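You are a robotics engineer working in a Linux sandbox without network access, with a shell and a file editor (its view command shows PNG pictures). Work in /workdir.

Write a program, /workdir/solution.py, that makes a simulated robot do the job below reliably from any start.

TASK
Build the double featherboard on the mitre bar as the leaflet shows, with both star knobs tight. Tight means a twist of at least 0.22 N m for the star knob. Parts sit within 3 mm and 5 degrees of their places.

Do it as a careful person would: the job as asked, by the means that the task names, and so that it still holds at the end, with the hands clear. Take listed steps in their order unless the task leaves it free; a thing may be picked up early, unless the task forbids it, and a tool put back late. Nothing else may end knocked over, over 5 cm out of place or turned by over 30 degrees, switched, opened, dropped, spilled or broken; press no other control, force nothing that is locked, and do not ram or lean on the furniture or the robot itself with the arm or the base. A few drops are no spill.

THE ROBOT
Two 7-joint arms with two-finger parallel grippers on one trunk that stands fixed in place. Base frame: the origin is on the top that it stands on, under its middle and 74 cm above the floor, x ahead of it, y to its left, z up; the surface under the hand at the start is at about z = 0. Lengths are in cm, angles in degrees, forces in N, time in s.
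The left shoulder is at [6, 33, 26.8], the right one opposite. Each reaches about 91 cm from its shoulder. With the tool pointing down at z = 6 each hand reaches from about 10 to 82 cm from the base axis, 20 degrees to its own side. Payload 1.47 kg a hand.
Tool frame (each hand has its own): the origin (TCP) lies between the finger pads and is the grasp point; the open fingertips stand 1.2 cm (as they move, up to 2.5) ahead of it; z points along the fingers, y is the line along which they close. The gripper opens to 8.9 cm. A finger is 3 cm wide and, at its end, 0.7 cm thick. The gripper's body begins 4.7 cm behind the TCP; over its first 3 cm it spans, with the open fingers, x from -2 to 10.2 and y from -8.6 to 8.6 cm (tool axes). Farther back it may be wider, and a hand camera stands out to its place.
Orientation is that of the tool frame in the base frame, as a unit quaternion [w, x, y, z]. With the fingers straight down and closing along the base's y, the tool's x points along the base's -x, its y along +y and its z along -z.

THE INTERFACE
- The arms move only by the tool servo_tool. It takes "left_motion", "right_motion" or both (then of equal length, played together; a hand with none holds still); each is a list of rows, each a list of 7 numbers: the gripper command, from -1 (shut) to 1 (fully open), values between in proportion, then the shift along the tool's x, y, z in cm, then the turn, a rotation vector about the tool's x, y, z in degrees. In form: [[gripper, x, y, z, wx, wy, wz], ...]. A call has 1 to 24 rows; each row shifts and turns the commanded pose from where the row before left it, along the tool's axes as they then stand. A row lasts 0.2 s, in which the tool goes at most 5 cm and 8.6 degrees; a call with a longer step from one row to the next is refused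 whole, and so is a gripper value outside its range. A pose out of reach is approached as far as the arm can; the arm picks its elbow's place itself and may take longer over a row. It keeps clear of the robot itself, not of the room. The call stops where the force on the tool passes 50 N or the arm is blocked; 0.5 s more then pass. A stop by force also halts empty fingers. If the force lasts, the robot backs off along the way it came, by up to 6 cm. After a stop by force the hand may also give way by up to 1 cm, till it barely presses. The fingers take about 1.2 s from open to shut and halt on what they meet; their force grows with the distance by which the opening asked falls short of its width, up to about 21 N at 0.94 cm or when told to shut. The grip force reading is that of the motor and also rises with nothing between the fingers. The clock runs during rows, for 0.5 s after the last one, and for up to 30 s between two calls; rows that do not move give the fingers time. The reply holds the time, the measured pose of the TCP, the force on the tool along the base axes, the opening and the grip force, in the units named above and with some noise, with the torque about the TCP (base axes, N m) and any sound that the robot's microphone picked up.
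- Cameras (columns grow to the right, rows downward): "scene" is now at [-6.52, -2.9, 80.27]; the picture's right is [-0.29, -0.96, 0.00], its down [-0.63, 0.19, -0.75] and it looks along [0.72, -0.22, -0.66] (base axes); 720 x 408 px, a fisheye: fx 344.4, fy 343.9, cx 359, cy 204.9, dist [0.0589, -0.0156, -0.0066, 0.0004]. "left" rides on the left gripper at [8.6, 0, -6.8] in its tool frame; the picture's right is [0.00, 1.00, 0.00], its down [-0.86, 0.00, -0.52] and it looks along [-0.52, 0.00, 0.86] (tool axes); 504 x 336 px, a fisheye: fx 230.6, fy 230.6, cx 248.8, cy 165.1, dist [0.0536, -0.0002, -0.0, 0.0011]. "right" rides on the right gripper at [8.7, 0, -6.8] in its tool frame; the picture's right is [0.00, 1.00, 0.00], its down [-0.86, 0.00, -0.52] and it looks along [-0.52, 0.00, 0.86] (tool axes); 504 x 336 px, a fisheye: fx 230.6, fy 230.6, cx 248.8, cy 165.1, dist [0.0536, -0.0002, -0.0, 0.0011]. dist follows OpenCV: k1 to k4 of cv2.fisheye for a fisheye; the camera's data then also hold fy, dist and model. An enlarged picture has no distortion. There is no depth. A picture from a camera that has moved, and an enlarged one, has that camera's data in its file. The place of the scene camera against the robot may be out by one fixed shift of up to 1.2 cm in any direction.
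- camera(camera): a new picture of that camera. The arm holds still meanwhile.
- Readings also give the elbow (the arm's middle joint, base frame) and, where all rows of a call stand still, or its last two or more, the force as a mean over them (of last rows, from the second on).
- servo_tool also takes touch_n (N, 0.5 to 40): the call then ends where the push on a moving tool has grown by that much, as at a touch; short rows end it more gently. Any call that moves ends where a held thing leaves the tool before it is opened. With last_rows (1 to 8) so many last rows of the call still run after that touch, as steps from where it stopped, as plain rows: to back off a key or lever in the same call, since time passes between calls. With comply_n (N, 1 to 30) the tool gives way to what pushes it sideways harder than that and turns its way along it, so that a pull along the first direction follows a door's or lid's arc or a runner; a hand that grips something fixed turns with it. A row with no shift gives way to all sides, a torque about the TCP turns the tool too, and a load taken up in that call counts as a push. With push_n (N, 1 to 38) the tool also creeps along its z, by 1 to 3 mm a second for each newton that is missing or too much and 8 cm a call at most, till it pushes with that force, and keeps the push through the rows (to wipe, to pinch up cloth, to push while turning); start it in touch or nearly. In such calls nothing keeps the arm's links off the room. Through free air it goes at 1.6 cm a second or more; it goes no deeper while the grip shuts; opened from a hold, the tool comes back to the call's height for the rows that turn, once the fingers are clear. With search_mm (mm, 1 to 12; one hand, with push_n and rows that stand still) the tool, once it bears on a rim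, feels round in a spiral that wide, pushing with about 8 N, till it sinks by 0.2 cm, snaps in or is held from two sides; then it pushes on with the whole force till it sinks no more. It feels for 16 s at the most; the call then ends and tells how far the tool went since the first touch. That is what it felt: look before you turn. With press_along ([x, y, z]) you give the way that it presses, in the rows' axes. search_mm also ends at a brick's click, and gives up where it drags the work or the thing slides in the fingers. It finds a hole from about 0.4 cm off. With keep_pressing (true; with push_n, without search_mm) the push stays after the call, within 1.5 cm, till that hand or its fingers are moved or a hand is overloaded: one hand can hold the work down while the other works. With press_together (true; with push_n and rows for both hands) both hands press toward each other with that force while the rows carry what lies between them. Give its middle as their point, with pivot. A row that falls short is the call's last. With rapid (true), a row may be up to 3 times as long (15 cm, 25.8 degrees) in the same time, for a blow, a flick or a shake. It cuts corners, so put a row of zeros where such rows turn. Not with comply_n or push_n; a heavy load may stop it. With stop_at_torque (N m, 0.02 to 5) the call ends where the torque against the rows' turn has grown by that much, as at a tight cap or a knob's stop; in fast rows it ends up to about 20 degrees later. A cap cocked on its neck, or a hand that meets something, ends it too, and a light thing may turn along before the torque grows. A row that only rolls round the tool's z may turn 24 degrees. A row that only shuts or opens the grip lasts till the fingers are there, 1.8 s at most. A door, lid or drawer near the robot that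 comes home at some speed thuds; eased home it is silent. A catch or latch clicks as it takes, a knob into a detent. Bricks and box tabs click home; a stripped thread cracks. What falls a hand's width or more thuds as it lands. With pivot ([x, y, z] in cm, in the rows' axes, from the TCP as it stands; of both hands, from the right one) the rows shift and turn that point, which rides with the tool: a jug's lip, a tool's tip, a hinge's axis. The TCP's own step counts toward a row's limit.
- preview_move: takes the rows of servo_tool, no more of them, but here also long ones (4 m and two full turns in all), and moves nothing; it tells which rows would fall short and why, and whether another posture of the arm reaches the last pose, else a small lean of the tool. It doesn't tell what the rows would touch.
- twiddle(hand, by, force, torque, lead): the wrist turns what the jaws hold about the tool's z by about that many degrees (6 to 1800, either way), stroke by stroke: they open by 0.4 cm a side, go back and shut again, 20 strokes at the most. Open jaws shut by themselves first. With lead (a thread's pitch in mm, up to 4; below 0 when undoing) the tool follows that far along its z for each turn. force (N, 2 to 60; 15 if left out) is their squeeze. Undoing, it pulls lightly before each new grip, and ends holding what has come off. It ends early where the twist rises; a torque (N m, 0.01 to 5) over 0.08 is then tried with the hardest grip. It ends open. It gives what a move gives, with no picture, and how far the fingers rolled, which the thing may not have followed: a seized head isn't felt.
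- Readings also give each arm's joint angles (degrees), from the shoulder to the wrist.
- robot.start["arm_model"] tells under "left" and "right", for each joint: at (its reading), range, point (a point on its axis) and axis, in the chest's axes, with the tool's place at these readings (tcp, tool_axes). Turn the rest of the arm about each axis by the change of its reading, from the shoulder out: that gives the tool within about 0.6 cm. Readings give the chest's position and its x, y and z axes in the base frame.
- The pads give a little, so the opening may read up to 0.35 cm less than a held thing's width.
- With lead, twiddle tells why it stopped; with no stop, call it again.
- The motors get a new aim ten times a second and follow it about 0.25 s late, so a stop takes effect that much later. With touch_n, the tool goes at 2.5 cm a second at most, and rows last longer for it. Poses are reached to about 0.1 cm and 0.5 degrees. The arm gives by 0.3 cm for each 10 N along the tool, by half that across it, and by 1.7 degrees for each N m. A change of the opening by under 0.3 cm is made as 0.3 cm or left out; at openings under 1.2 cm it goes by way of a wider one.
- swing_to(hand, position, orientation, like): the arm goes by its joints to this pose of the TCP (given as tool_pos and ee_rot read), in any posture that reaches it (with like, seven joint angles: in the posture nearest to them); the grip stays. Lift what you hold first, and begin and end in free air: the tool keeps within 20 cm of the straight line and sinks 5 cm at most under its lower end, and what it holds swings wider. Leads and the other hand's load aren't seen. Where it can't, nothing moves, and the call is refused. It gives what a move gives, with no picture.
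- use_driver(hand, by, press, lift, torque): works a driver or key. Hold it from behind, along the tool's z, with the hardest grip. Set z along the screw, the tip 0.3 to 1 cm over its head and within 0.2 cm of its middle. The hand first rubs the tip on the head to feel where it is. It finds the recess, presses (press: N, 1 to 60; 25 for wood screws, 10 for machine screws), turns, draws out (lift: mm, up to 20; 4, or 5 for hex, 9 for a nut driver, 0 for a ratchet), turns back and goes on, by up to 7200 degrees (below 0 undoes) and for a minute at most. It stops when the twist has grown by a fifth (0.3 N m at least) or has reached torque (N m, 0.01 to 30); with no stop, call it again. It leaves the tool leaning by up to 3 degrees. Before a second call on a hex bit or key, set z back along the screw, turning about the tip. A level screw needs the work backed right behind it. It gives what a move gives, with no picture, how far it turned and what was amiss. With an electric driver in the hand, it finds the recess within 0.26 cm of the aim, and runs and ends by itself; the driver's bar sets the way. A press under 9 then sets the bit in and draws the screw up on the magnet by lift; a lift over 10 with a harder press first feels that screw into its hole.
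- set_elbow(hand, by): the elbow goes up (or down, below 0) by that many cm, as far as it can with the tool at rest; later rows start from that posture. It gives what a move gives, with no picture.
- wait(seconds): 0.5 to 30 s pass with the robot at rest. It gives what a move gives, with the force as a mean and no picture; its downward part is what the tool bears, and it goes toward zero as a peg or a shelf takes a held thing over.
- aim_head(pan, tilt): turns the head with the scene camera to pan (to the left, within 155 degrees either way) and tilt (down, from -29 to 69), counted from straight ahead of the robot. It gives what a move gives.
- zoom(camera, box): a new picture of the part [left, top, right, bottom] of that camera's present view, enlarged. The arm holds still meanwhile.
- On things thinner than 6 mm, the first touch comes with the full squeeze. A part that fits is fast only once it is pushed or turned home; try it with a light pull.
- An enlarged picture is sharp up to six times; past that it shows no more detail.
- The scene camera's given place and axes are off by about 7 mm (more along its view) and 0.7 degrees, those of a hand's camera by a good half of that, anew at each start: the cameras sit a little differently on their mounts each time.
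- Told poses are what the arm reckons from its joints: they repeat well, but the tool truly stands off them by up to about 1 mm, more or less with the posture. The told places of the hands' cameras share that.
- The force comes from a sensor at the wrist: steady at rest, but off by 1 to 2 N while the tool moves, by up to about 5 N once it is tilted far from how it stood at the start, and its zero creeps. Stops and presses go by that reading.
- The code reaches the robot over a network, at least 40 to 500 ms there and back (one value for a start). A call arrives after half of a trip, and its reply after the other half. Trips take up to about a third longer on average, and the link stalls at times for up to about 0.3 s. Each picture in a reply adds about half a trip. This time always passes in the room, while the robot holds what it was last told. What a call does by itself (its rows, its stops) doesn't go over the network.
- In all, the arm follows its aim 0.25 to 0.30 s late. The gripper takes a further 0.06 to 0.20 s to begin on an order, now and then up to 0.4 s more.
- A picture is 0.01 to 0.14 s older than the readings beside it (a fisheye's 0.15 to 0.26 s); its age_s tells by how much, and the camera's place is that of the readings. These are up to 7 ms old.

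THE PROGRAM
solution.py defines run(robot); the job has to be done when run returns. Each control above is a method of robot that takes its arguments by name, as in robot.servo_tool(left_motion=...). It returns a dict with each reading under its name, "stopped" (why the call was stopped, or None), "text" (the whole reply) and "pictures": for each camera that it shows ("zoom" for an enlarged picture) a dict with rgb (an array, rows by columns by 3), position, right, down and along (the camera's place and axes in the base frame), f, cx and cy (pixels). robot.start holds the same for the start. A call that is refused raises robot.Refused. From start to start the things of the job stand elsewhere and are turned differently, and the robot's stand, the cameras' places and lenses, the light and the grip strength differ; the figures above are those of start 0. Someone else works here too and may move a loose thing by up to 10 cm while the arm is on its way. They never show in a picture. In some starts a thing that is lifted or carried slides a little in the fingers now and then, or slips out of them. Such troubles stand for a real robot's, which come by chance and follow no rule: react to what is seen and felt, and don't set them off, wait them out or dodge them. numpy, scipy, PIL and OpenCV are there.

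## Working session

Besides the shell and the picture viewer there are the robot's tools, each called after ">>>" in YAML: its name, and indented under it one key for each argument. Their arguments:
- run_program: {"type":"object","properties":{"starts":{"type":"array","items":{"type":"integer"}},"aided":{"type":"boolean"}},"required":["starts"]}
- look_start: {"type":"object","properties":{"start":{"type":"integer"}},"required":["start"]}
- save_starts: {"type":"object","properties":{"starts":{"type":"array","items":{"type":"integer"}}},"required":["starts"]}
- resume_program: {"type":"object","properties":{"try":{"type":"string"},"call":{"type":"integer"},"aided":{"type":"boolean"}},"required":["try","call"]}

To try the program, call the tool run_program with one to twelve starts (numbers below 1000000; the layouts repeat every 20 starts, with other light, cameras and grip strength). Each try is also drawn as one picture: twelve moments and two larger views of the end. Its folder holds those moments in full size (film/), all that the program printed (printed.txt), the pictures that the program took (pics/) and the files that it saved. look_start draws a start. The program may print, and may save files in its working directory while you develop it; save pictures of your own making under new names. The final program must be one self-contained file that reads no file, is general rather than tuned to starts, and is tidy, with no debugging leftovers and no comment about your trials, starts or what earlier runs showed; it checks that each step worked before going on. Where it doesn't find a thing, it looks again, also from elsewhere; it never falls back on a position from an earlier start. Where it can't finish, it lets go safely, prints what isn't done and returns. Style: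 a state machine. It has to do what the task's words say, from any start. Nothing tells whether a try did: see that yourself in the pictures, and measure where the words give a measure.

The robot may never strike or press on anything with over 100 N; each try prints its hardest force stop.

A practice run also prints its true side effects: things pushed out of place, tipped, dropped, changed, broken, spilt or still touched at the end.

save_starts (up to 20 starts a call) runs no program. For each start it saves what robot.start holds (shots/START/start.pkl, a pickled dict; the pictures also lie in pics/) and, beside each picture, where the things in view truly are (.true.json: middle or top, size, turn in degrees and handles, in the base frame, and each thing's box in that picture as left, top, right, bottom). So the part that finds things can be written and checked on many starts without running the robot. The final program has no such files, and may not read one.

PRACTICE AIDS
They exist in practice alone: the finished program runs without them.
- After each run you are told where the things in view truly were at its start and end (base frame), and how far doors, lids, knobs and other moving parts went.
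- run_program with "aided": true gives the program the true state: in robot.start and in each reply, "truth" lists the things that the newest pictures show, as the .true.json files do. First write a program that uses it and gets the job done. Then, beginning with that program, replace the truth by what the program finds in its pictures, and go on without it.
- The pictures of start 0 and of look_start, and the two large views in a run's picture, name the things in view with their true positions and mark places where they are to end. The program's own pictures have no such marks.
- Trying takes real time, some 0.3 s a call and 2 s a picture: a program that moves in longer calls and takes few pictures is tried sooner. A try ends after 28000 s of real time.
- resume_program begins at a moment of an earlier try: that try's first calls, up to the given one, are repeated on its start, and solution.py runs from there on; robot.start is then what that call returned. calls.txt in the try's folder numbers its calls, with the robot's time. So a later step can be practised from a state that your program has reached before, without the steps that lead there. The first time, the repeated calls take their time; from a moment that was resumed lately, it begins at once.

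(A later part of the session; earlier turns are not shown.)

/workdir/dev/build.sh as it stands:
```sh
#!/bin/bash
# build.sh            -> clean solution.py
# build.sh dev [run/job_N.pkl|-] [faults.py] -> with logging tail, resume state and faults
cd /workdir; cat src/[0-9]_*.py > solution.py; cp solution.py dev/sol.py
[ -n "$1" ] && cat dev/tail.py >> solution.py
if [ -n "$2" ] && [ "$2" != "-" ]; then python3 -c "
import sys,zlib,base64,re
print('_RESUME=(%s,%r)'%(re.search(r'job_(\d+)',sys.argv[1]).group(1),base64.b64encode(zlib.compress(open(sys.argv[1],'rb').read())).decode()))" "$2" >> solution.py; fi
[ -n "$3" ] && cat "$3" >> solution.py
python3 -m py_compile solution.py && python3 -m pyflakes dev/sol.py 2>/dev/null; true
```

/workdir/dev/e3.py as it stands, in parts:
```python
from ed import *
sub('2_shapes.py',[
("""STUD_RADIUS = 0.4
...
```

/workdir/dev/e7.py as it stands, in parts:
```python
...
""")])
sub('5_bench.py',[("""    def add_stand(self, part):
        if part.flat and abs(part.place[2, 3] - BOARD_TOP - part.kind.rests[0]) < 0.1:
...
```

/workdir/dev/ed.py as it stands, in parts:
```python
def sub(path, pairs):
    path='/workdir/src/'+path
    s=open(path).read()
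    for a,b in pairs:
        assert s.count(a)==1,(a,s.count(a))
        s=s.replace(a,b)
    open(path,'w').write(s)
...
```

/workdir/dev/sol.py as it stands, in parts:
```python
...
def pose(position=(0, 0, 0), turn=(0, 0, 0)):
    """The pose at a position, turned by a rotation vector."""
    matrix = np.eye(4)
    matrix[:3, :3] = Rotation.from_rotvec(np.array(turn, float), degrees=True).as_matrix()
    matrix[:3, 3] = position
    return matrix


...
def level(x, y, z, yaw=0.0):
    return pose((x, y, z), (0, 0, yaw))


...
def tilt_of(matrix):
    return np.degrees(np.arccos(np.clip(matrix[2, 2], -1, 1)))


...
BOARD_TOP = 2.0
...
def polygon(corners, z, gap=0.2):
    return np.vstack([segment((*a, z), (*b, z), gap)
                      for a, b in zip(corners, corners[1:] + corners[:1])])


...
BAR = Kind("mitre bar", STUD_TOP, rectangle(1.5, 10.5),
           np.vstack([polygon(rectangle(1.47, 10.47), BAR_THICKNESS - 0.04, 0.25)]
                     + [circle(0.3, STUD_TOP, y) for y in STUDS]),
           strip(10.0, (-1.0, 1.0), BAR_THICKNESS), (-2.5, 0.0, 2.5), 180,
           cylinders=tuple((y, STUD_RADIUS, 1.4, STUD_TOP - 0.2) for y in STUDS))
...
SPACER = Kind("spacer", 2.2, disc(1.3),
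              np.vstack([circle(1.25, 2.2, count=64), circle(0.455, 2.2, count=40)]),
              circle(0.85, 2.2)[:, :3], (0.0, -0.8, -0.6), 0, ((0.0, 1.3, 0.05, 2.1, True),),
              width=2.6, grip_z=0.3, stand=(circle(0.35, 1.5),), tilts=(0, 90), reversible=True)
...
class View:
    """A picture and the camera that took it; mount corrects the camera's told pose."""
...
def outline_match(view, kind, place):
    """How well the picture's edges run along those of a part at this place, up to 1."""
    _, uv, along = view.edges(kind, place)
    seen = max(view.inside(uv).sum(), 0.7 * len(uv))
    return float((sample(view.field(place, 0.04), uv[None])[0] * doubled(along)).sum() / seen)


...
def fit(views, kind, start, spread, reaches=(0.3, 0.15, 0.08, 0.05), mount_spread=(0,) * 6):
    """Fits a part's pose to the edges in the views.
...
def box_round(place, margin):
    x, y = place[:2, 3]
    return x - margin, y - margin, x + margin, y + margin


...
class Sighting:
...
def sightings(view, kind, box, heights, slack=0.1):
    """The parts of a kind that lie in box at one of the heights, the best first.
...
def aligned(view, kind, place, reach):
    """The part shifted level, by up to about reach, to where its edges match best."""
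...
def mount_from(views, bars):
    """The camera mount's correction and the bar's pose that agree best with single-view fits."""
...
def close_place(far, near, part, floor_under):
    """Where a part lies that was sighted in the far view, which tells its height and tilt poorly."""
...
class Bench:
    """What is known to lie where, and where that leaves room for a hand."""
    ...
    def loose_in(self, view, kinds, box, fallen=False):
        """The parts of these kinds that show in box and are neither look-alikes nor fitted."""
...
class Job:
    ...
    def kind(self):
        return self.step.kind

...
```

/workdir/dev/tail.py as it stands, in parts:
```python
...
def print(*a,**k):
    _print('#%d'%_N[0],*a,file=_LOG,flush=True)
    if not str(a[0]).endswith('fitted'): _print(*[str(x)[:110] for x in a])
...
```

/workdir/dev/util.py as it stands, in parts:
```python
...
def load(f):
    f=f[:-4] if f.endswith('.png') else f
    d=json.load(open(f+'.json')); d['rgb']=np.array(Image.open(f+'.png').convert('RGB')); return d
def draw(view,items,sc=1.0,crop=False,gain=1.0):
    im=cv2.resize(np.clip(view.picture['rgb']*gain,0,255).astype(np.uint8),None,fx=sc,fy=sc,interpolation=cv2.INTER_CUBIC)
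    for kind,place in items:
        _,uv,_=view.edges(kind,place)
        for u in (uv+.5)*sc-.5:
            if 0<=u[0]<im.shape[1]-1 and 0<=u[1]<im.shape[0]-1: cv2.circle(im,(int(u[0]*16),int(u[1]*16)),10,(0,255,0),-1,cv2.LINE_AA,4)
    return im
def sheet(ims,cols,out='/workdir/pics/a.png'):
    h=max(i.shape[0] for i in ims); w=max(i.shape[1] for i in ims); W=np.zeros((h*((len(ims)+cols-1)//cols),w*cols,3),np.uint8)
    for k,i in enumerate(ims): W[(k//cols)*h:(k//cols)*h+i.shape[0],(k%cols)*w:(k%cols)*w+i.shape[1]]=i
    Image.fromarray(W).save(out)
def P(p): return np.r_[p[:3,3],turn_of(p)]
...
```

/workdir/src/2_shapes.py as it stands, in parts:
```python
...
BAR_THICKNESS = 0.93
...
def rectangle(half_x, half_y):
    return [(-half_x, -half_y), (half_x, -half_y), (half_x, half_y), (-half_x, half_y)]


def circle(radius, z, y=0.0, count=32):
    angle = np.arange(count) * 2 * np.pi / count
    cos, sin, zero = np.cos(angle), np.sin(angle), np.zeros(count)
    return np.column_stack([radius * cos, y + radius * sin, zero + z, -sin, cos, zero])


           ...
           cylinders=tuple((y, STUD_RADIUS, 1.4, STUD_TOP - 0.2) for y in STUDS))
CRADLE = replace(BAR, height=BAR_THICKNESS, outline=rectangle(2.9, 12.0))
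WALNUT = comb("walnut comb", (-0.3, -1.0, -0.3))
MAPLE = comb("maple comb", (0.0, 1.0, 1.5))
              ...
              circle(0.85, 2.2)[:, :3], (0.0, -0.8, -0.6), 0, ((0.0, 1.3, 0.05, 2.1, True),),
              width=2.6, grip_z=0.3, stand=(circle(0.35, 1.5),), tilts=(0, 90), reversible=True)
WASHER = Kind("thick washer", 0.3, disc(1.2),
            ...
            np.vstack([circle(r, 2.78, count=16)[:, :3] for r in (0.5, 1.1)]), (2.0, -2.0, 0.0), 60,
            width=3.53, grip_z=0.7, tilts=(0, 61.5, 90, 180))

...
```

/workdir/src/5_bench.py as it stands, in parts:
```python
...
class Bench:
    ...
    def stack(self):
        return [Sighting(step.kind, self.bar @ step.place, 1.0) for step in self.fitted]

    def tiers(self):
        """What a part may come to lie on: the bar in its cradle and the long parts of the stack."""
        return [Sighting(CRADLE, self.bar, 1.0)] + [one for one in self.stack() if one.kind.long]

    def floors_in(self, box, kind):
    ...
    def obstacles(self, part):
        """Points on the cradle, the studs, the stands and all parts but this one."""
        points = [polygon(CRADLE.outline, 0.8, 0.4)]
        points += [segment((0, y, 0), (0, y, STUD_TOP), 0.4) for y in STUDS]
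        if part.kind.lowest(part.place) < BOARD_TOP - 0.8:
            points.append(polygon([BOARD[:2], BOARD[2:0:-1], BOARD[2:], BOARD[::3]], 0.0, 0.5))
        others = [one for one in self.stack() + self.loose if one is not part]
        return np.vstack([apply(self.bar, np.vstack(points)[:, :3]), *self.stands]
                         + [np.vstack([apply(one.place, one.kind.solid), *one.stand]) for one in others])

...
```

```bash
cd /workdir; awk '$1>=120 && $1<=330' runs/069_start8611/calls.txt | awk '{printf "%s:%s ",$1,substr($4,1,5)}'; echo; ls runs/069_start8611/pics | grep png | tr '\n' ' '; cat dev/sheet.py; cat dev/util.py | head -60
```

```text
120:servo 121:zoom 122:servo 123:servo 124:servo 125:servo 126:zoom 127:servo 128:servo 129:servo 130:servo 131:servo 132:swing 133:servo 134:servo 135:servo 136:servo 137:servo 138:servo 139:servo 140:servo 141:servo 142:servo 143:servo 144:servo 145:servo 146:servo 147:servo 148:servo 149:swing 150:servo 151:zoom 152:swing 153:servo 154:servo 155:servo 156:servo 157:zoom 158:servo 159:servo 160:servo 161:zoom 162:servo 163:servo 164:servo 165:servo 166:servo 167:servo 168:zoom 169:servo 170:servo 171:servo 172:servo 173:servo 174:servo 175:servo 176:servo 177:servo 178:servo 179:zoom 180:zoom 181:servo 182:swing 183:servo 184:zoom 185:servo 186:servo 187:servo 188:servo 189:zoom 190:servo 191:servo 192:servo 193:zoom 194:servo 195:servo 196:servo 197:servo 198:servo 199:servo 200:servo 201:servo 202:servo 203:servo 204:servo 205:swing 206:servo 207:servo 208:zoom 209:zoom 210:zoom 211:servo 212:swing 213:servo 214:zoom 215:swing 216:servo 217:servo 218:servo 219:servo 220:zoom 221:servo 222:swing 223:servo 224:zoom 225:zoom 226:swing 227:servo 228:servo 229:servo 230:servo 231:zoom 232:servo 233:swing 234:servo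 235:zoom 236:swing 237:servo 238:servo 239:servo 240:servo 241:zoom 242:servo 243:swing 244:servo 245:zoom 246:zoom 247:swing 248:aim_h 249:camer 250:zoom 251:zoom 252:swing 253:servo 254:zoom 255:swing 256:servo 257:zoom 258:zoom 259:swing 260:aim_h 261:camer 262:zoom 263:zoom 264:swing 265:servo 266:zoom 267:swing 268:servo 269:zoom 270:swing 271:servo 272:zoom 273:swing 274:servo 275:zoom 276:swing 277:swing 278:servo 279:zoom 280:swing 281:aim_h 282:camer 283:zoom 284:zoom 285:swing 286:servo 287:zoom 288:zoom 289:servo 290:servo 291:servo 292:servo 293:servo 294:zoom 295:servo 296:servo 297:servo 298:zoom 299:servo 300:servo 301:servo 302:servo 303:zoom 304:servo 305:servo 306:servo 307:servo 308:servo 309:zoom 310:zoom 311:servo 312:servo 313:servo 314:servo 315:zoom 316:servo 317:servo 318:servo 319:servo 320:zoom 321:servo 322:servo 323:servo 324:servo 325:zoom 326:servo 327:servo 328:servo 329:servo 330:zoom 
000_left.png 000_right.png 000_scene.png 002_scene.png 003_zoom.png 009_zoom.png 013_zoom.png 017_zoom.png 020_zoom.png 024_zoom.png 028_zoom.png 033_zoom.png 037_zoom.png 040_zoom.png 044_zoom.png 048_zoom.png 052_zoom.png 056_scene.png 057_zoom.png 058_zoom.png 059_zoom.png 064_zoom.png 069_zoom.png 075_zoom.png 080_zoom.png 088_zoom.png 101_zoom.png 102_zoom.png 106_zoom.png 112_zoom.png 117_zoom.png 134_zoom.png 135_zoom.png 136_zoom.png 140_zoom.png 141_zoom.png 145_zoom.png 150_zoom.png 178_zoom.png 185_zoom.png 190_zoom.png 197_zoom.png 209_zoom.png 210_zoom.png 215_zoom.png 220_zoom.png 225_zoom.png 241_zoom.png 242_zoom.png 243_zoom.png 247_zoom.png 254_zoom.png 258_zoom.png 259_zoom.png 266_zoom.png 270_zoom.png 277_zoom.png 281_zoom.png 282_zoom.png 285_scene.png 286_zoom.png 287_zoom.png 290_zoom.png 293_zoom.png 294_zoom.png 298_scene.png 299_zoom.png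 300_zoom.png 303_zoom.png 306_zoom.png 309_zoom.png 313_zoom.png 317_zoom.png 320_scene.png 321_zoom.png 322_zoom.png 325_zoom.png 326_zoom.png 333_zoom.png 337_zoom.png 342_zoom.png 348_zoom.png 349_zoom.png 355_zoom.png 360_zoom.png 365_zoom.png 370_zoom.png 376_zoom.png 381_zoom.png 386_zoom.png 398_zoom.png 399_zoom.png 405_zoom.png 409_zoom.png 415_zoom.png 419_zoom.png 426_zoom.png 438_zoom.png 439_zoom.png 443_zoom.png 448_zoom.png 452_zoom.png 457_zoom.png 466_zoom.png 467_zoom.png 473_zoom.png 477_zoom.png 482_zoom.png 487_zoom.png 494_zoom.png 504_zoom.png 505_zoom.png 509_zoom.png 515_zoom.png 519_zoom.png 526_zoom.png 536_zoom.png 537_zoom.png 544_zoom.png 548_zoom.png 553_zoom.png 557_zoom.png 564_zoom.png 588_zoom.png 589_zoom.png 593_zoom.png 598_zoom.png 602_zoom.png 609_zoom.png 633_zoom.png import sys
from PIL import Image, ImageDraw
out=sys.argv[1]; cols=int(sys.argv[2]); sc=float(sys.argv[3]); fs=sys.argv[4:]
ims=[Image.open(f).convert('RGB') for f in fs]
ims=[i.resize((int(i.width*sc),int(i.height*sc)),Image.LANCZOS) for i in ims]
w=max(i.width for i in ims);h=max(i.height for i in ims)
W=Image.new('RGB',(w*cols,h*((len(ims)+cols-1)//cols)))
for k,(i,f) in enumerate(zip(ims,fs)):
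    ImageDraw.Draw(i).text((3,3),'/'.join(f.split('/')[-3:]).replace('pics/',''),fill=(0,255,0))
    W.paste(i,((k%cols)*w,(k//cols)*h))
W.save(out)
import json,glob,sys,numpy as np,cv2
from PIL import Image
sys.path.insert(0,'/workdir/dev')
from sol import *
np.set_printoptions(precision=3,suppress=True,linewidth=160)
def load(f):
    f=f[:-4] if f.endswith('.png') else f
    d=json.load(open(f+'.json')); d['rgb']=np.array(Image.open(f+'.png').convert('RGB')); return d
def draw(view,items,sc=1.0,crop=False,gain=1.0):
    im=cv2.resize(np.clip(view.picture['rgb']*gain,0,255).astype(np.uint8),None,fx=sc,fy=sc,interpolation=cv2.INTER_CUBIC)
    for kind,place in items:
        _,uv,_=view.edges(kind,place)
        for u in (uv+.5)*sc-.5:
            if 0<=u[0]<im.shape[1]-1 and 0<=u[1]<im.shape[0]-1: cv2.circle(im,(int(u[0]*16),int(u[1]*16)),10,(0,255,0),-1,cv2.LINE_AA,4)
    return im
def sheet(ims,cols,out='/workdir/pics/a.png'):
    h=max(i.shape[0] for i in ims); w=max(i.shape[1] for i in ims); W=np.zeros((h*((len(ims)+cols-1)//cols),w*cols,3),np.uint8)
    for k,i in enumerate(ims): W[(k//cols)*h:(k//cols)*h+i.shape[0],(k%cols)*w:(k%cols)*w+i.shape[1]]=i
    Image.fromarray(W).save(out)
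def P(p): return np.r_[p[:3,3],turn_of(p)]
import pickle,re
class Run:
    def __init__(s,name):
        s.R=glob.glob('/workdir/runs/'+name+'*')[0]+'/'
        calls=[int(l.split()[0]) for l in open(s.R+'trace.txt') if re.match(r'\d+ zoom',l)]
        files=sorted(glob.glob(s.R+'pics/*_zoom.png'),key=lambda f:int(f.split('/')[-1].split('_')[0]))
        s.file=dict(zip(calls,files[-len(calls):])); s.S=pickle.load(open(s.R+'state.pkl','rb'))
        s.side={int(l.split()[0]):re.search(r"'camera': '(\w+)'",l).group(1) for l in open(s.R+'trace.txt') if re.match(r'\d+ zoom',l)}
    def arm(s,n):
        side=s.side[n]; c=[a[side] for m,_,a,_ in s.S if a[side][2] is not None and m<=n] or [a[side] for m,_,a,_ in s.S if a[side][2] is not None]
        return c[-1]
    def view(s,n): return View(load(s.file[n]),s.arm(n)[0] if s.side[n]!='scene' else np.eye(4))
    def tool(s,n): return s.view(n).told@inverse(s.arm(n)[1])
    def notes(s,key): return [(n,th) for n,th,_,_ in s.S if th[0]==key]
```

View /workdir/runs/069_start8611/film.png

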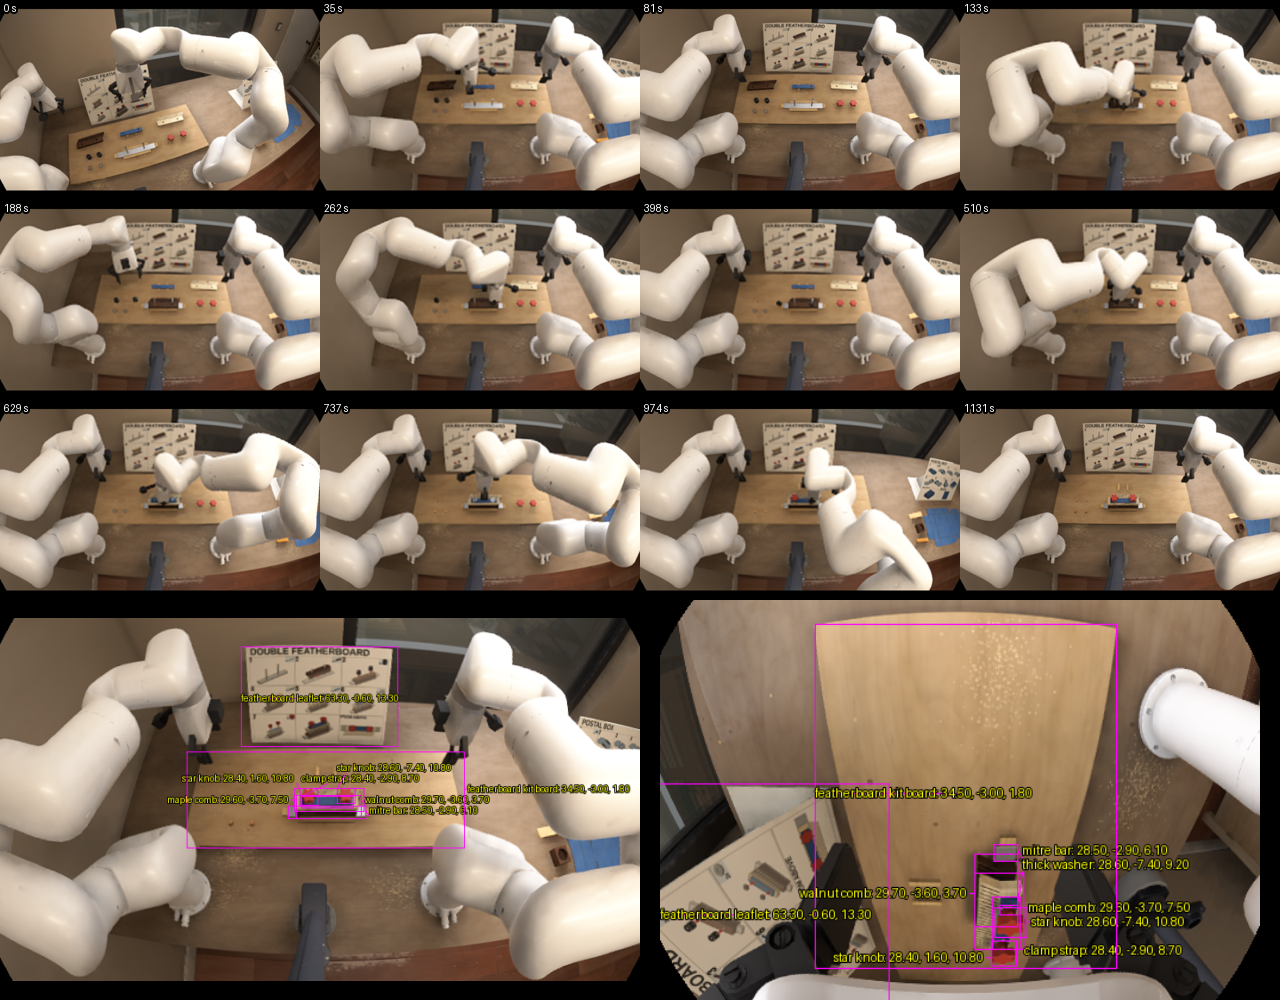

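```bash
cd /workdir; R=runs/069_start8611/pics; python3 dev/sheet.py pics/a.png 5 0.6 $(for n in 215 220 225 241 242 243 247 254 258 259 266 270 277 281 282 290 293 294 303 306 309 321 325 326 333; do echo $R/${n}_zoom.png; done)
```

```text
(no output)
```

View /workdir/pics/a.png

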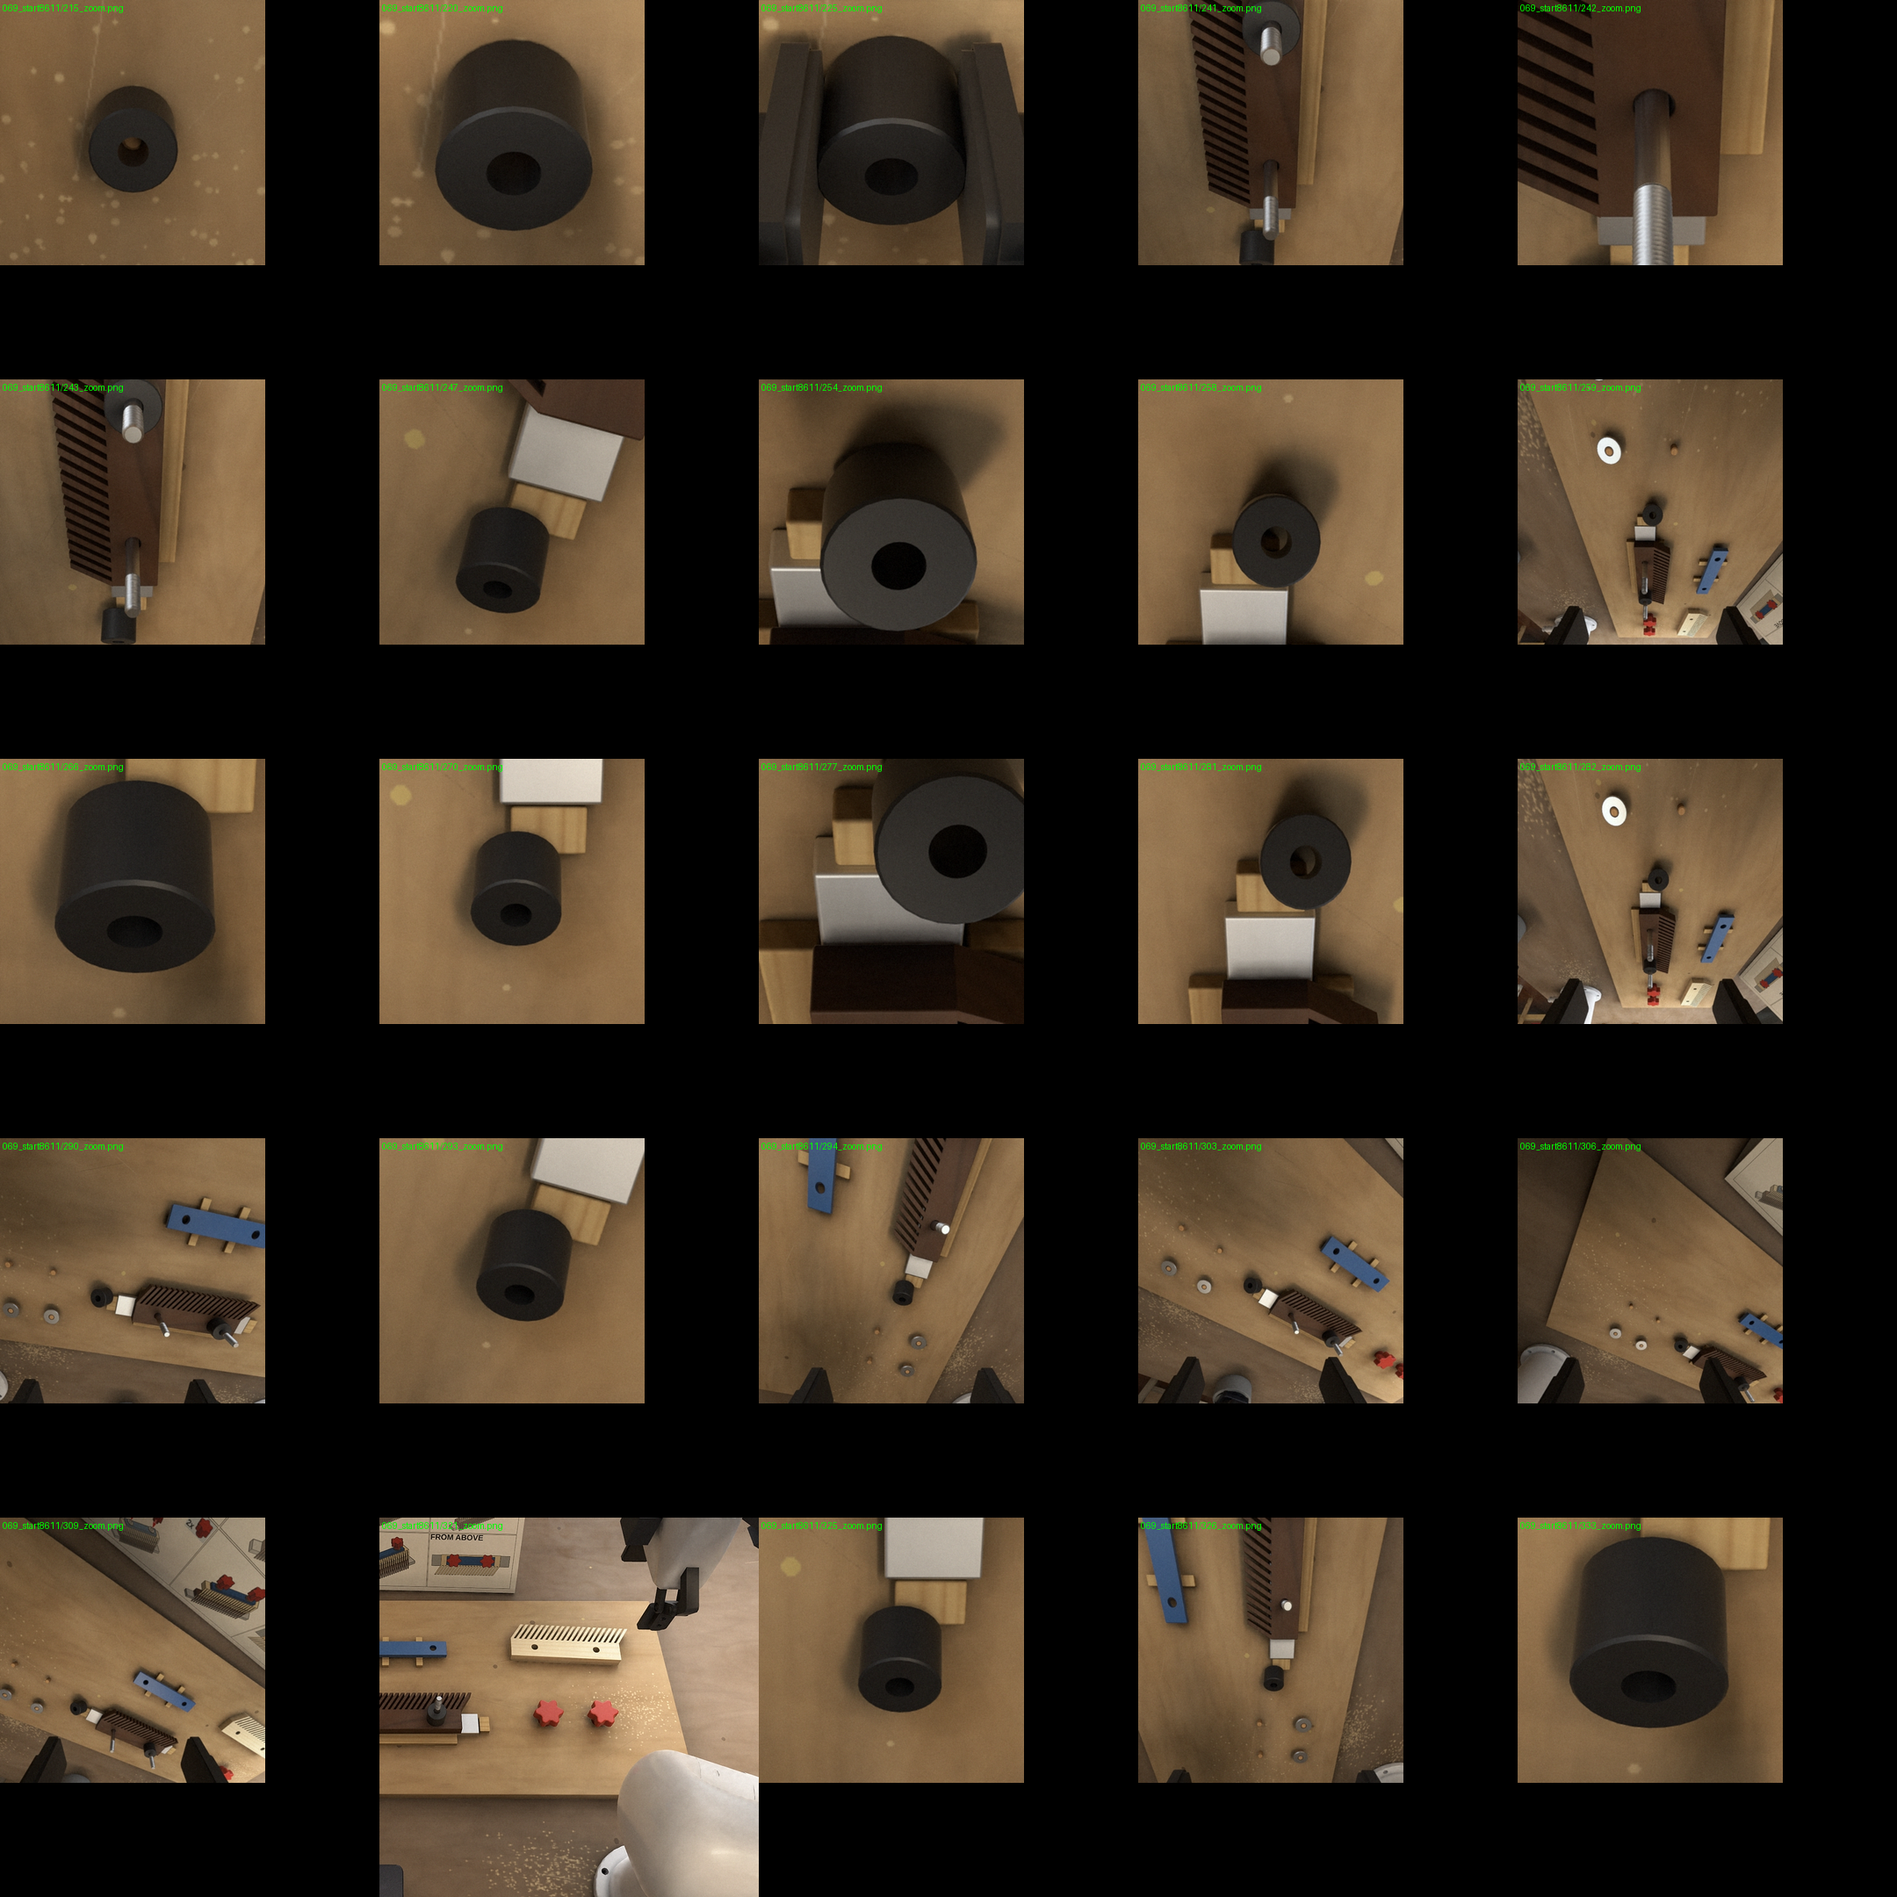

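```bash
cd /workdir/dev; cat > t_8611.py <<'EOF'
from util import *
R='/workdir/runs/069_start8611/pics/'
def calibrate(R,ns,y0):
    views=[View(load(R+'%03d_zoom'%n)) for n in ns]; bar0=level(28.5,y0,2.0,0); bars=[]
    for v in views:
        f=sightings(v,BAR,box_round(bar0,4),BOARD_TOP+np.array([-1,0,1]),1.0)
        p=fit([v],BAR,f[0].place,(0.3,0.3,0.3,0.7,0.7,1),(0.2,0.1))[0]
        bars.append(p@level(0,0,0,0 if p[1,1]>0 else 180))
    mount,bar=mount_from(views,bars)
    for v in views: v.pose=v.told@mount
    bar,ch=fit(views,BAR,bar,(0.2,0.2,0,0,0,0.3),(0.15,0.08,0.05),(0.2,)*6)
    return mount@ch,bar,views
mount,bar,cal=calibrate(R,(9,13,17,20,24,28),-3)
V=lambda n:View(load(R+'%03d_zoom'%n),mount)
def bench():
    b=Bench(); b.bar=bar
    for _ in range(2): b.fitted.append(b.todo.pop(0))
    return b
if __name__=='__main__':
    print(P(bar),P(mount)); b=bench()
    vs=[V(n) for n in (247,254,258,266,270,281,293)]
    g=level(29.3,9.4,2.75,0)
    g=aligned(vs[0],SPACER,g,1.2).place
    p=fit(vs,SPACER,g,(0.3,0.3,0.3,3,3,0))[0]; print('all views',P(p),[round(outline_match(v,SPACER,p),2) for v in vs])
    for f,n in ((247,254),(258,266),(270,277),(326,333)):
        far,near=V(f),V(n)
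        seen=b.loose_in(far,[SPACER],box_round(p,1.5 if f!=326 else 12),fallen=True)
        print(f,[(P(s.place),round(s.match,2),round(s.tint,2)) for s in seen])
        for s in seen[:1]:
            c=close_place(far,near,s,b.floor_under); print('   close',P(c.place),round(c.match,2))
EOF
python3 t_8611.py
```

```text
[28.368 -3.153  2.     0.     0.    -0.1  ] [-0.085 -0.161 -0.762 -0.083 -0.022  0.067]
all views [29.307  9.476  2.873 -3.13   2.915  0.   ] [0.61, 0.22, 0.29, 0.54, 0.47, 0.2, 0.54]
247 [(array([ 29.299,   8.849,   3.246, -72.41 ,  71.166,  68.411]), 0.71, 1.15)]
   close [29.369 10.074  2.     0.     0.    90.981] 0.33
258 [(array([29.39 , 10.186,  2.04 ,  0.   ,  0.   ,  0.   ]), 0.58, 0.79)]
   close [29.403 10.289  2.     0.     0.     0.   ] 0.38
270 [(array([29.376, 10.489,  2.   ,  0.   ,  0.   , -0.   ]), 0.57, 1.09), (array([ 28.375,   9.488,   4.132,  74.316,  74.163, -66.063]), 0.72, 1.04)]
   close [29.358 10.418  2.     0.     0.     0.002] 0.21
326 [(array([29.329, 10.248,  1.99 ,  0.   ,  0.   ,  0.   ]), 0.6, 1.15)]
   close [29.303 10.033  2.     0.     0.     0.   ] 0.42
```

```bash
cd /workdir/dev; cat > t_8611b.py <<'EOF'
from t_8611 import *
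ns=(247,254,258,266,270,277,281,293,333)
vs=[V(n) for n in ns]
res=[]
for z in (2.0,2.3,2.6,2.9):
  for rx in (-25,-15,0,15,25):
    for ry in (-15,0,15):
        g=pose((29.35,9.9,z),(rx,ry,0))
        g=aligned(vs[2],SPACER,g,1.2).place
        p=fit(vs[:5],SPACER,g,(0.3,0.3,0.3,6,6,0))[0]
        m=[outline_match(v,SPACER,p) for v in vs]; res.append((np.mean(m),p,m))
res.sort(key=lambda r:-r[0])
for r in res[:4]: print(P(r[1]),round(tilt_of(r[1]),1),np.round(r[2],2))
p=res[0][1]
sheet([draw(v,[(SPACER,p)],0.8,gain=1.6) for v in vs],3)
EOF
python3 t_8611b.py
```

```text
[ 29.32    9.192   2.623 -30.126   2.589   4.608] 30.2 [0.96 0.88 0.94 0.97 0.96 0.89 0.83 0.94 0.95]
[ 29.303   9.197   2.621 -30.124   1.909   0.251] 30.2 [0.96 0.88 0.87 0.97 0.96 0.89 0.79 0.94 0.95]
[ 29.304   9.195   2.621 -30.198   0.78   -3.867] 30.2 [0.96 0.88 0.86 0.97 0.96 0.89 0.8  0.94 0.95]
[ 29.306   9.195   2.622 -30.147   1.829   0.241] 30.2 [0.96 0.87 0.86 0.97 0.96 0.89 0.79 0.94 0.95]
```

View /workdir/pics/a.png

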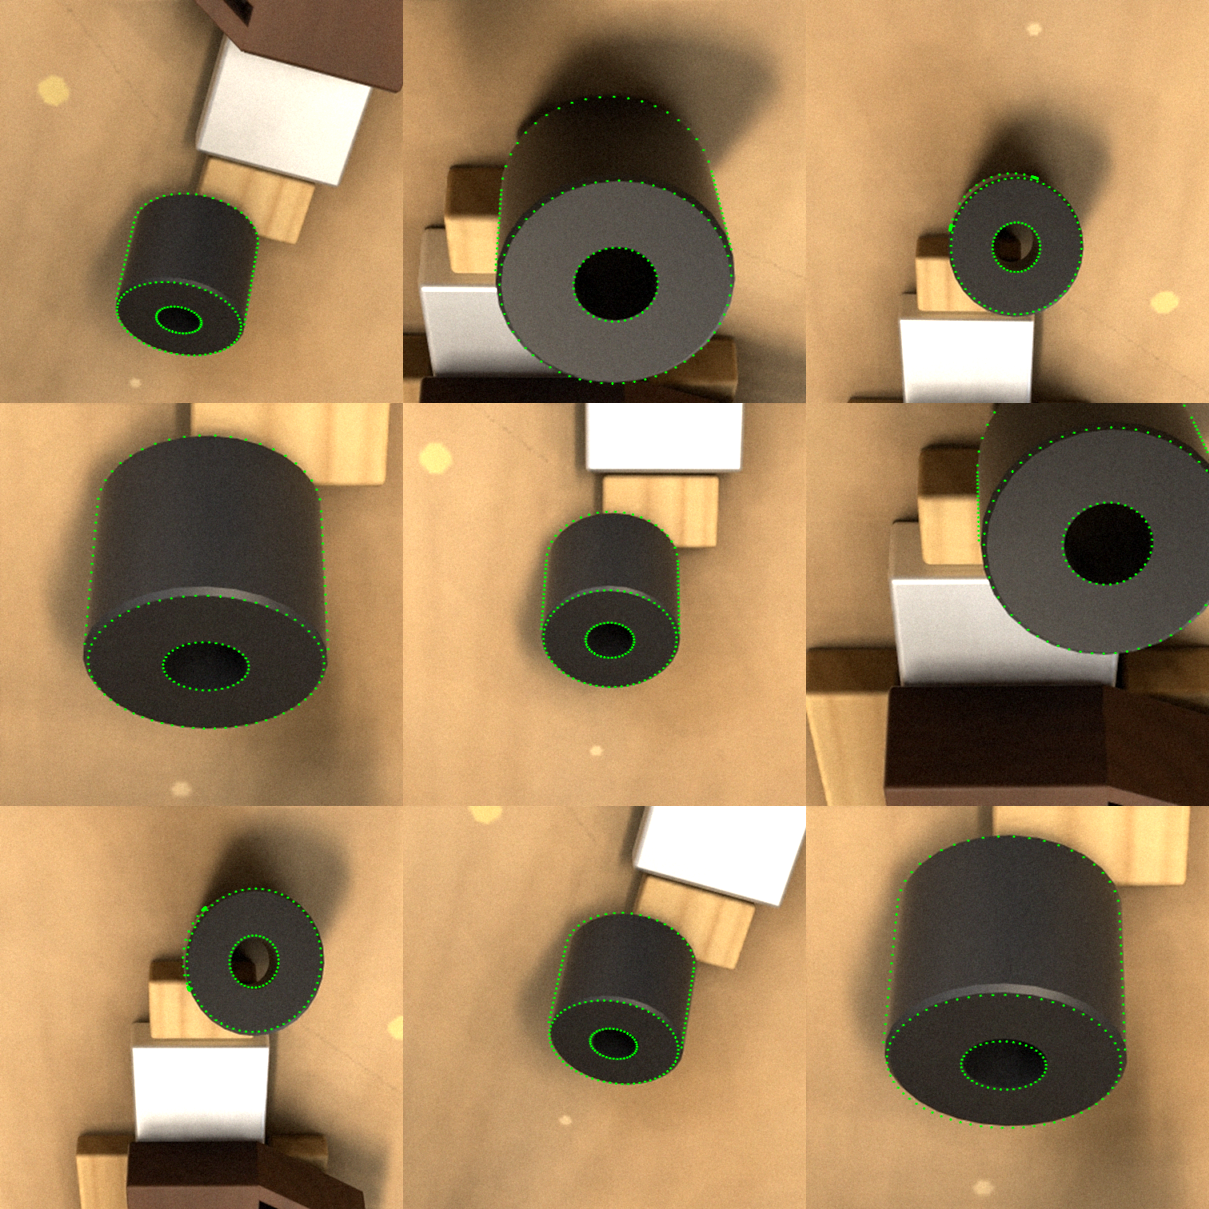

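```bash
cd /workdir/dev; cat > t_cr.py <<'EOF'
from t_8611 import *
import sys
def cr(h,ex,ey0,ey1,rx0,rx1,ry):
    top=[polygon([(-ex,s*ey0),(ex,s*ey0),(ex,s*ey1),(-ex,s*ey1)],h,0.15) for s in (-1,1)]+[polygon([(s*rx0,-ry),(s*rx1,-ry),(s*rx1,ry),(s*rx0,ry)],h,0.2) for s in (-1,1)]
    return replace(BAR,top=np.vstack(top),cylinders=())
x=np.array([0.75,1.1,10.6,12.0,1.6,2.9,7.0])
for it in range(3):
  for i,span in enumerate((0.3,0.3,0.2,0.4,0.15,0.4,1.5)):
    def sc(v):
        y=x.copy(); y[i]=v; k=cr(*y); return np.mean([outline_match(w,k,bar) for w in cal])
    vs=x[i]+np.linspace(-span,span,21)/(1+it); x[i]=max(vs,key=sc)
print(x,[round(outline_match(w,cr(*x),bar),2) for w in cal])
sheet([draw(v,[(cr(*x),bar)],1.2,gain=1.3) for v in cal[:4:2]+cal[4:]],2)
EOF
python3 t_cr.py
```

```text
[ 0.795  1.06  10.667 11.94   1.673  2.96   7.375] [0.88, 0.94, 0.84, 0.86, 0.97, 0.92]
```

View /workdir/pics/a.png

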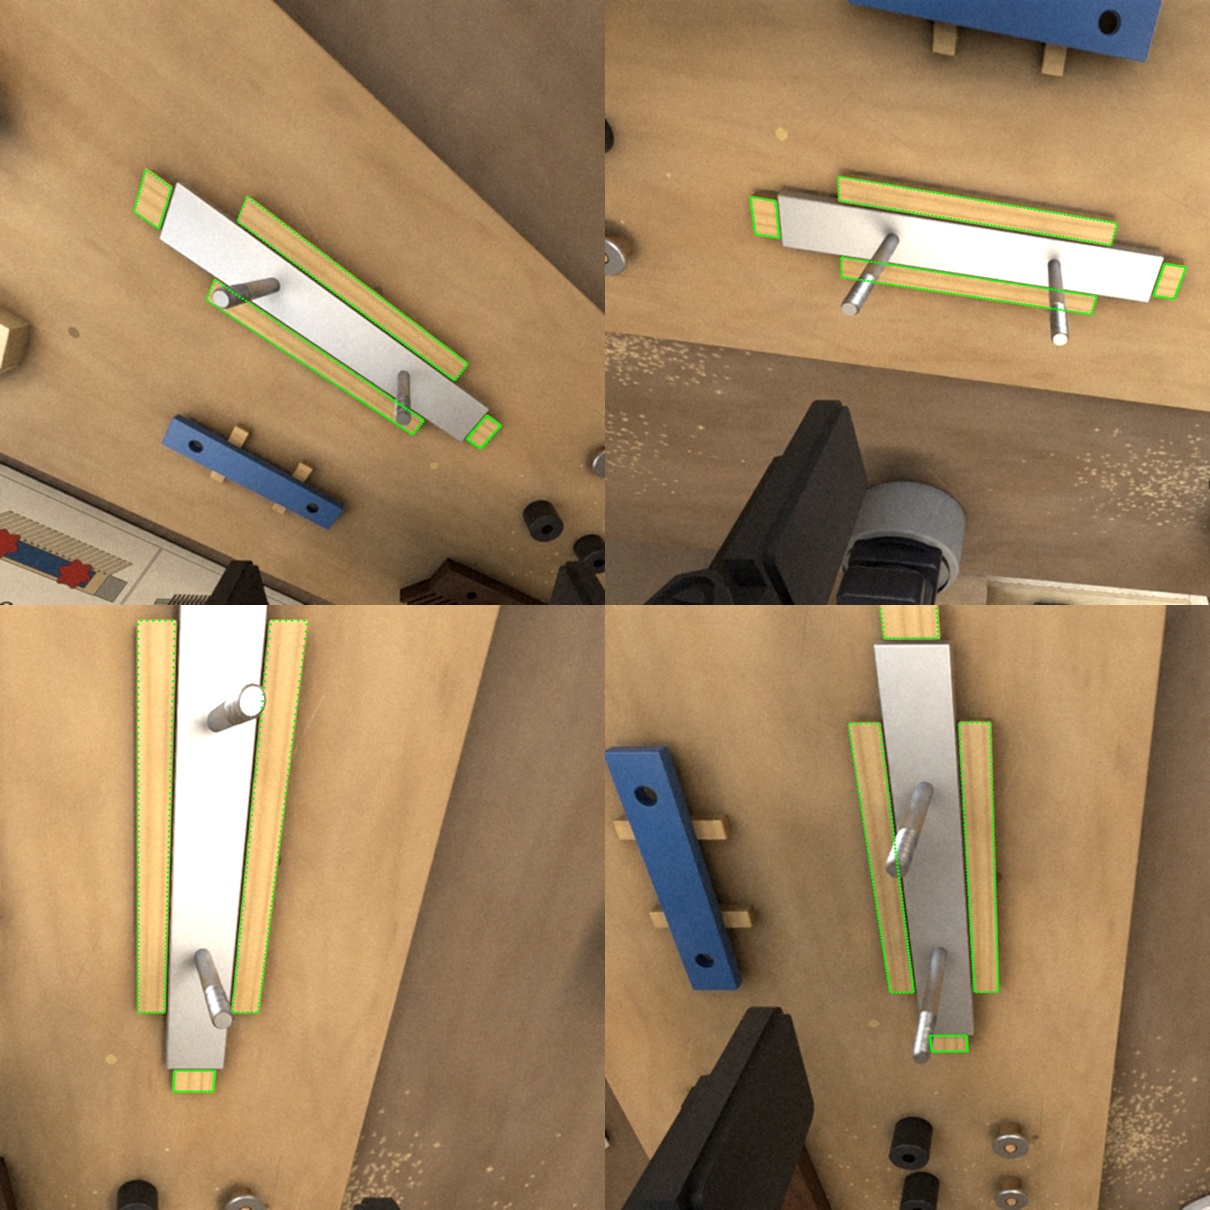

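```bash
cd /workdir; rm -rf old/src_v4; cp -r src old/src_v4; cd dev; python3 t_nom.py > /tmp/nom_before.txt 2>&1; python3 - <<'EOF'
from ed import sub
sub('2_shapes.py',[
('CRADLE = replace(BAR, height=BAR_THICKNESS, outline=rectangle(2.9, 12.0))\n',
 'BAR_BODY = replace(BAR, height=BAR_THICKNESS)\n'
 'CRADLE = replace(BAR, height=0.8, outline=[(side * x, side * y) for side in (1, -1) for x, y in (\n'
 '    (1.05, -11.95), (1.05, -7.4), (2.95, -7.4), (2.95, 7.4), (1.05, 7.4), (1.05, 11.95))])\n'),
('stand=(circle(0.35, 1.5),), tilts=(0, 90), reversible=True)','stand=(circle(0.35, 1.5),), tilts=(0, 25, 90), reversible=True)'),
('tilts=(0, 61.5, 90, 180))','tilts=(0, 25, 61.5, 90, 160, 180))'),
])
sub('5_bench.py',[
('''        """What a part may come to lie on: the bar in its cradle and the long parts of the stack."""
        return [Sighting(CRADLE, self.bar, 1.0)] + [one for one in self.stack() if one.kind.long]
''','''        """What a part may come to lie on: the cradle, the bar and the long parts of the stack."""
        base = [Sighting(kind, self.bar, 1.0) for kind in (CRADLE, BAR_BODY)]
        return base + [one for one in self.stack() if one.kind.long]
'''),
('''        """Points on the cradle, the studs, the stands and all parts but this one."""
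        points = [polygon(CRADLE.outline, 0.8, 0.4)]
''','''        """Points on the cradle, the bar, its studs, the stands and all parts but this one."""
        points = [polygon(kind.outline, kind.height, 0.4) for kind in (CRADLE, BAR_BODY)]
'''),
])
EOF
cd ..; dev/build.sh; cd dev; python3 t_nom.py > /tmp/nom_after.txt 2>&1; diff /tmp/nom_before.txt /tmp/nom_after.txt && wc -l /tmp/nom_after.txt; time python3 t_8611.py; cat fslip2.py fknob.py
```

```text
14c14
< 45 4.39912486076355
---
> 45 4.421414852142334
[28.368 -3.153  2.     0.     0.    -0.1  ] [-0.085 -0.161 -0.762 -0.083 -0.022  0.067]
all views [29.307  9.476  2.873 -3.13   2.915  0.   ] [0.61, 0.22, 0.29, 0.54, 0.47, 0.2, 0.54]
247 [(array([ 29.282,   9.239,   2.512, -22.413,  25.004,  87.621]), 0.97, 1.1)]
   close [ 29.308   9.192   2.617 -22.48   24.758  87.439] 0.88
258 [(array([ 29.413,   9.257,   2.761, -22.265,  26.173, 102.059]), 0.94, 0.89)]
   close [ 29.327   9.191   2.633 -19.832  28.27  101.791] 0.97
270 [(array([ 29.287,   9.251,   2.439, -22.2  ,  25.091,  87.643]), 0.97, 1.14)]
   close [ 29.313   9.201   2.645 -22.507  24.877  87.623] 0.89
326 [(array([ 29.318,   9.379,   2.258, -18.641,  21.117,  88.319]), 0.91, 1.11)]
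   close [ 29.279   9.229   2.492 -22.088  25.073  87.655] 0.97

# release a long part on the move, d cm short of its place
_DONE=set(); _RNG=[None]; _STOP_ODD=False
def _truth(j):
    r=j.arm.robot.camera(camera='scene')
    return [(t['name'][:6],t['centre'],t['yaw'],t['tilt']) for t in r['truth'] if t['name']==j.kind.name]
def _slip(j):
    if _RNG[0] is None:
        _RNG[0]=np.random.default_rng(int(j.arms[0].lens.picture['rgb'].astype(int).sum())%100000)
        _DONE.update(set(range(9))-set(_RNG[0].choice(9,3,replace=False,p=np.array([1,2,2,1,1,2,2,2,2])/15).tolist()))
    if len(j.bench.fitted) in _DONE: return
    _DONE.add(len(j.bench.fitted)); arm=j.arm; d=_RNG[0].uniform(0,9.0)
    low_way,height=j.bench.route(j.part,arm.bar@j.step.place)
    j.convey(shifted(arm.aim,1.5*UP),3.0)
    if np.linalg.norm(low_way)>3:
        j.lift_to(LOW_CARRY,6.0); j.convey(shifted(arm.aim,low_way),8.0)
    j.lift_to(height,8.0)
    goal=j.tool_over(height); way=goal[:3,3]-arm.aim[:3,3]; u=unit(way)
    d=min(d,max(np.linalg.norm(way)-4,0))
    for w in arm.way_to(shifted(goal,-(d+4)*u)): j.convey(w,10.0)
    step=np.r_[2.0*u@arm.aim[:3,:3],0,0,0]; g=2*(j.kind.width+1.5)/FULL_OPENING-1
    rows=[[-1.0,*step]]*2+[[g,*(step*min(d/2,1))]]+[[g,0,0,0,0,0,0]]*6
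    arm.call('servo_tool',**{arm.side+'_motion':[[float(v) for v in r] for r in rows]}); arm.aim=arm.tool; arm.command=g
    j.part.place=j.held()
    arm.move(shifted(arm.aim,4*UP),6.0); arm.jaws(0.0)
    t=_truth(j); _print('DROP %.1f'%d,t); _note('DROP',d,str(t))
    if _STOP_ODD and t and 40<t[0][3]<(140 if j.kind is STRAP else 181): return j.finish
    j.check_hold()
_FAULTS['carry']=_slip

# release a long part on the move, d cm short of its place
_DONE=set(); _RNG=[None]; _STOP_ODD=False
def _truth(j):
    r=j.arm.robot.camera(camera='scene')
    return [(t['name'][:6],t['centre'],t['yaw'],t['tilt']) for t in r['truth'] if t['name']==j.kind.name]
def _slip(j):
    if _RNG[0] is None:
        _RNG[0]=np.random.default_rng(int(j.arms[0].lens.picture['rgb'].astype(int).sum())%100000)
        _DONE.update(range(7))
    if len(j.bench.fitted) in _DONE: return
    _DONE.add(len(j.bench.fitted)); arm=j.arm; d=_RNG[0].uniform(0,9.0)
    low_way,height=j.bench.route(j.part,arm.bar@j.step.place)
    j.convey(shifted(arm.aim,1.5*UP),3.0)
    if np.linalg.norm(low_way)>3:
        j.lift_to(LOW_CARRY,6.0); j.convey(shifted(arm.aim,low_way),8.0)
    j.lift_to(height,8.0)
    goal=j.tool_over(height); way=goal[:3,3]-arm.aim[:3,3]; u=unit(way)
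    d=min(d,max(np.linalg.norm(way)-4,0))
    for w in arm.way_to(shifted(goal,-(d+4)*u)): j.convey(w,10.0)
    step=np.r_[2.0*u@arm.aim[:3,:3],0,0,0]; g=2*(j.kind.width+1.5)/FULL_OPENING-1
    rows=[[-1.0,*step]]*2+[[g,*(step*min(d/2,1))]]+[[g,0,0,0,0,0,0]]*6
    arm.call('servo_tool',**{arm.side+'_motion':[[float(v) for v in r] for r in rows]}); arm.aim=arm.tool; arm.command=g
    j.part.place=j.held()
    arm.move(shifted(arm.aim,4*UP),6.0); arm.jaws(0.0)
    t=_truth(j); _print('DROP %.1f'%d,t); _note('DROP',d,str(t))
    if _STOP_ODD and t and 40<t[0][3]<(140 if j.kind is STRAP else 181): return j.finish
    j.check_hold()
_FAULTS['carry']=_slip
real	0m11.589s
user	0m11.784s
sys	0m0.192s
```

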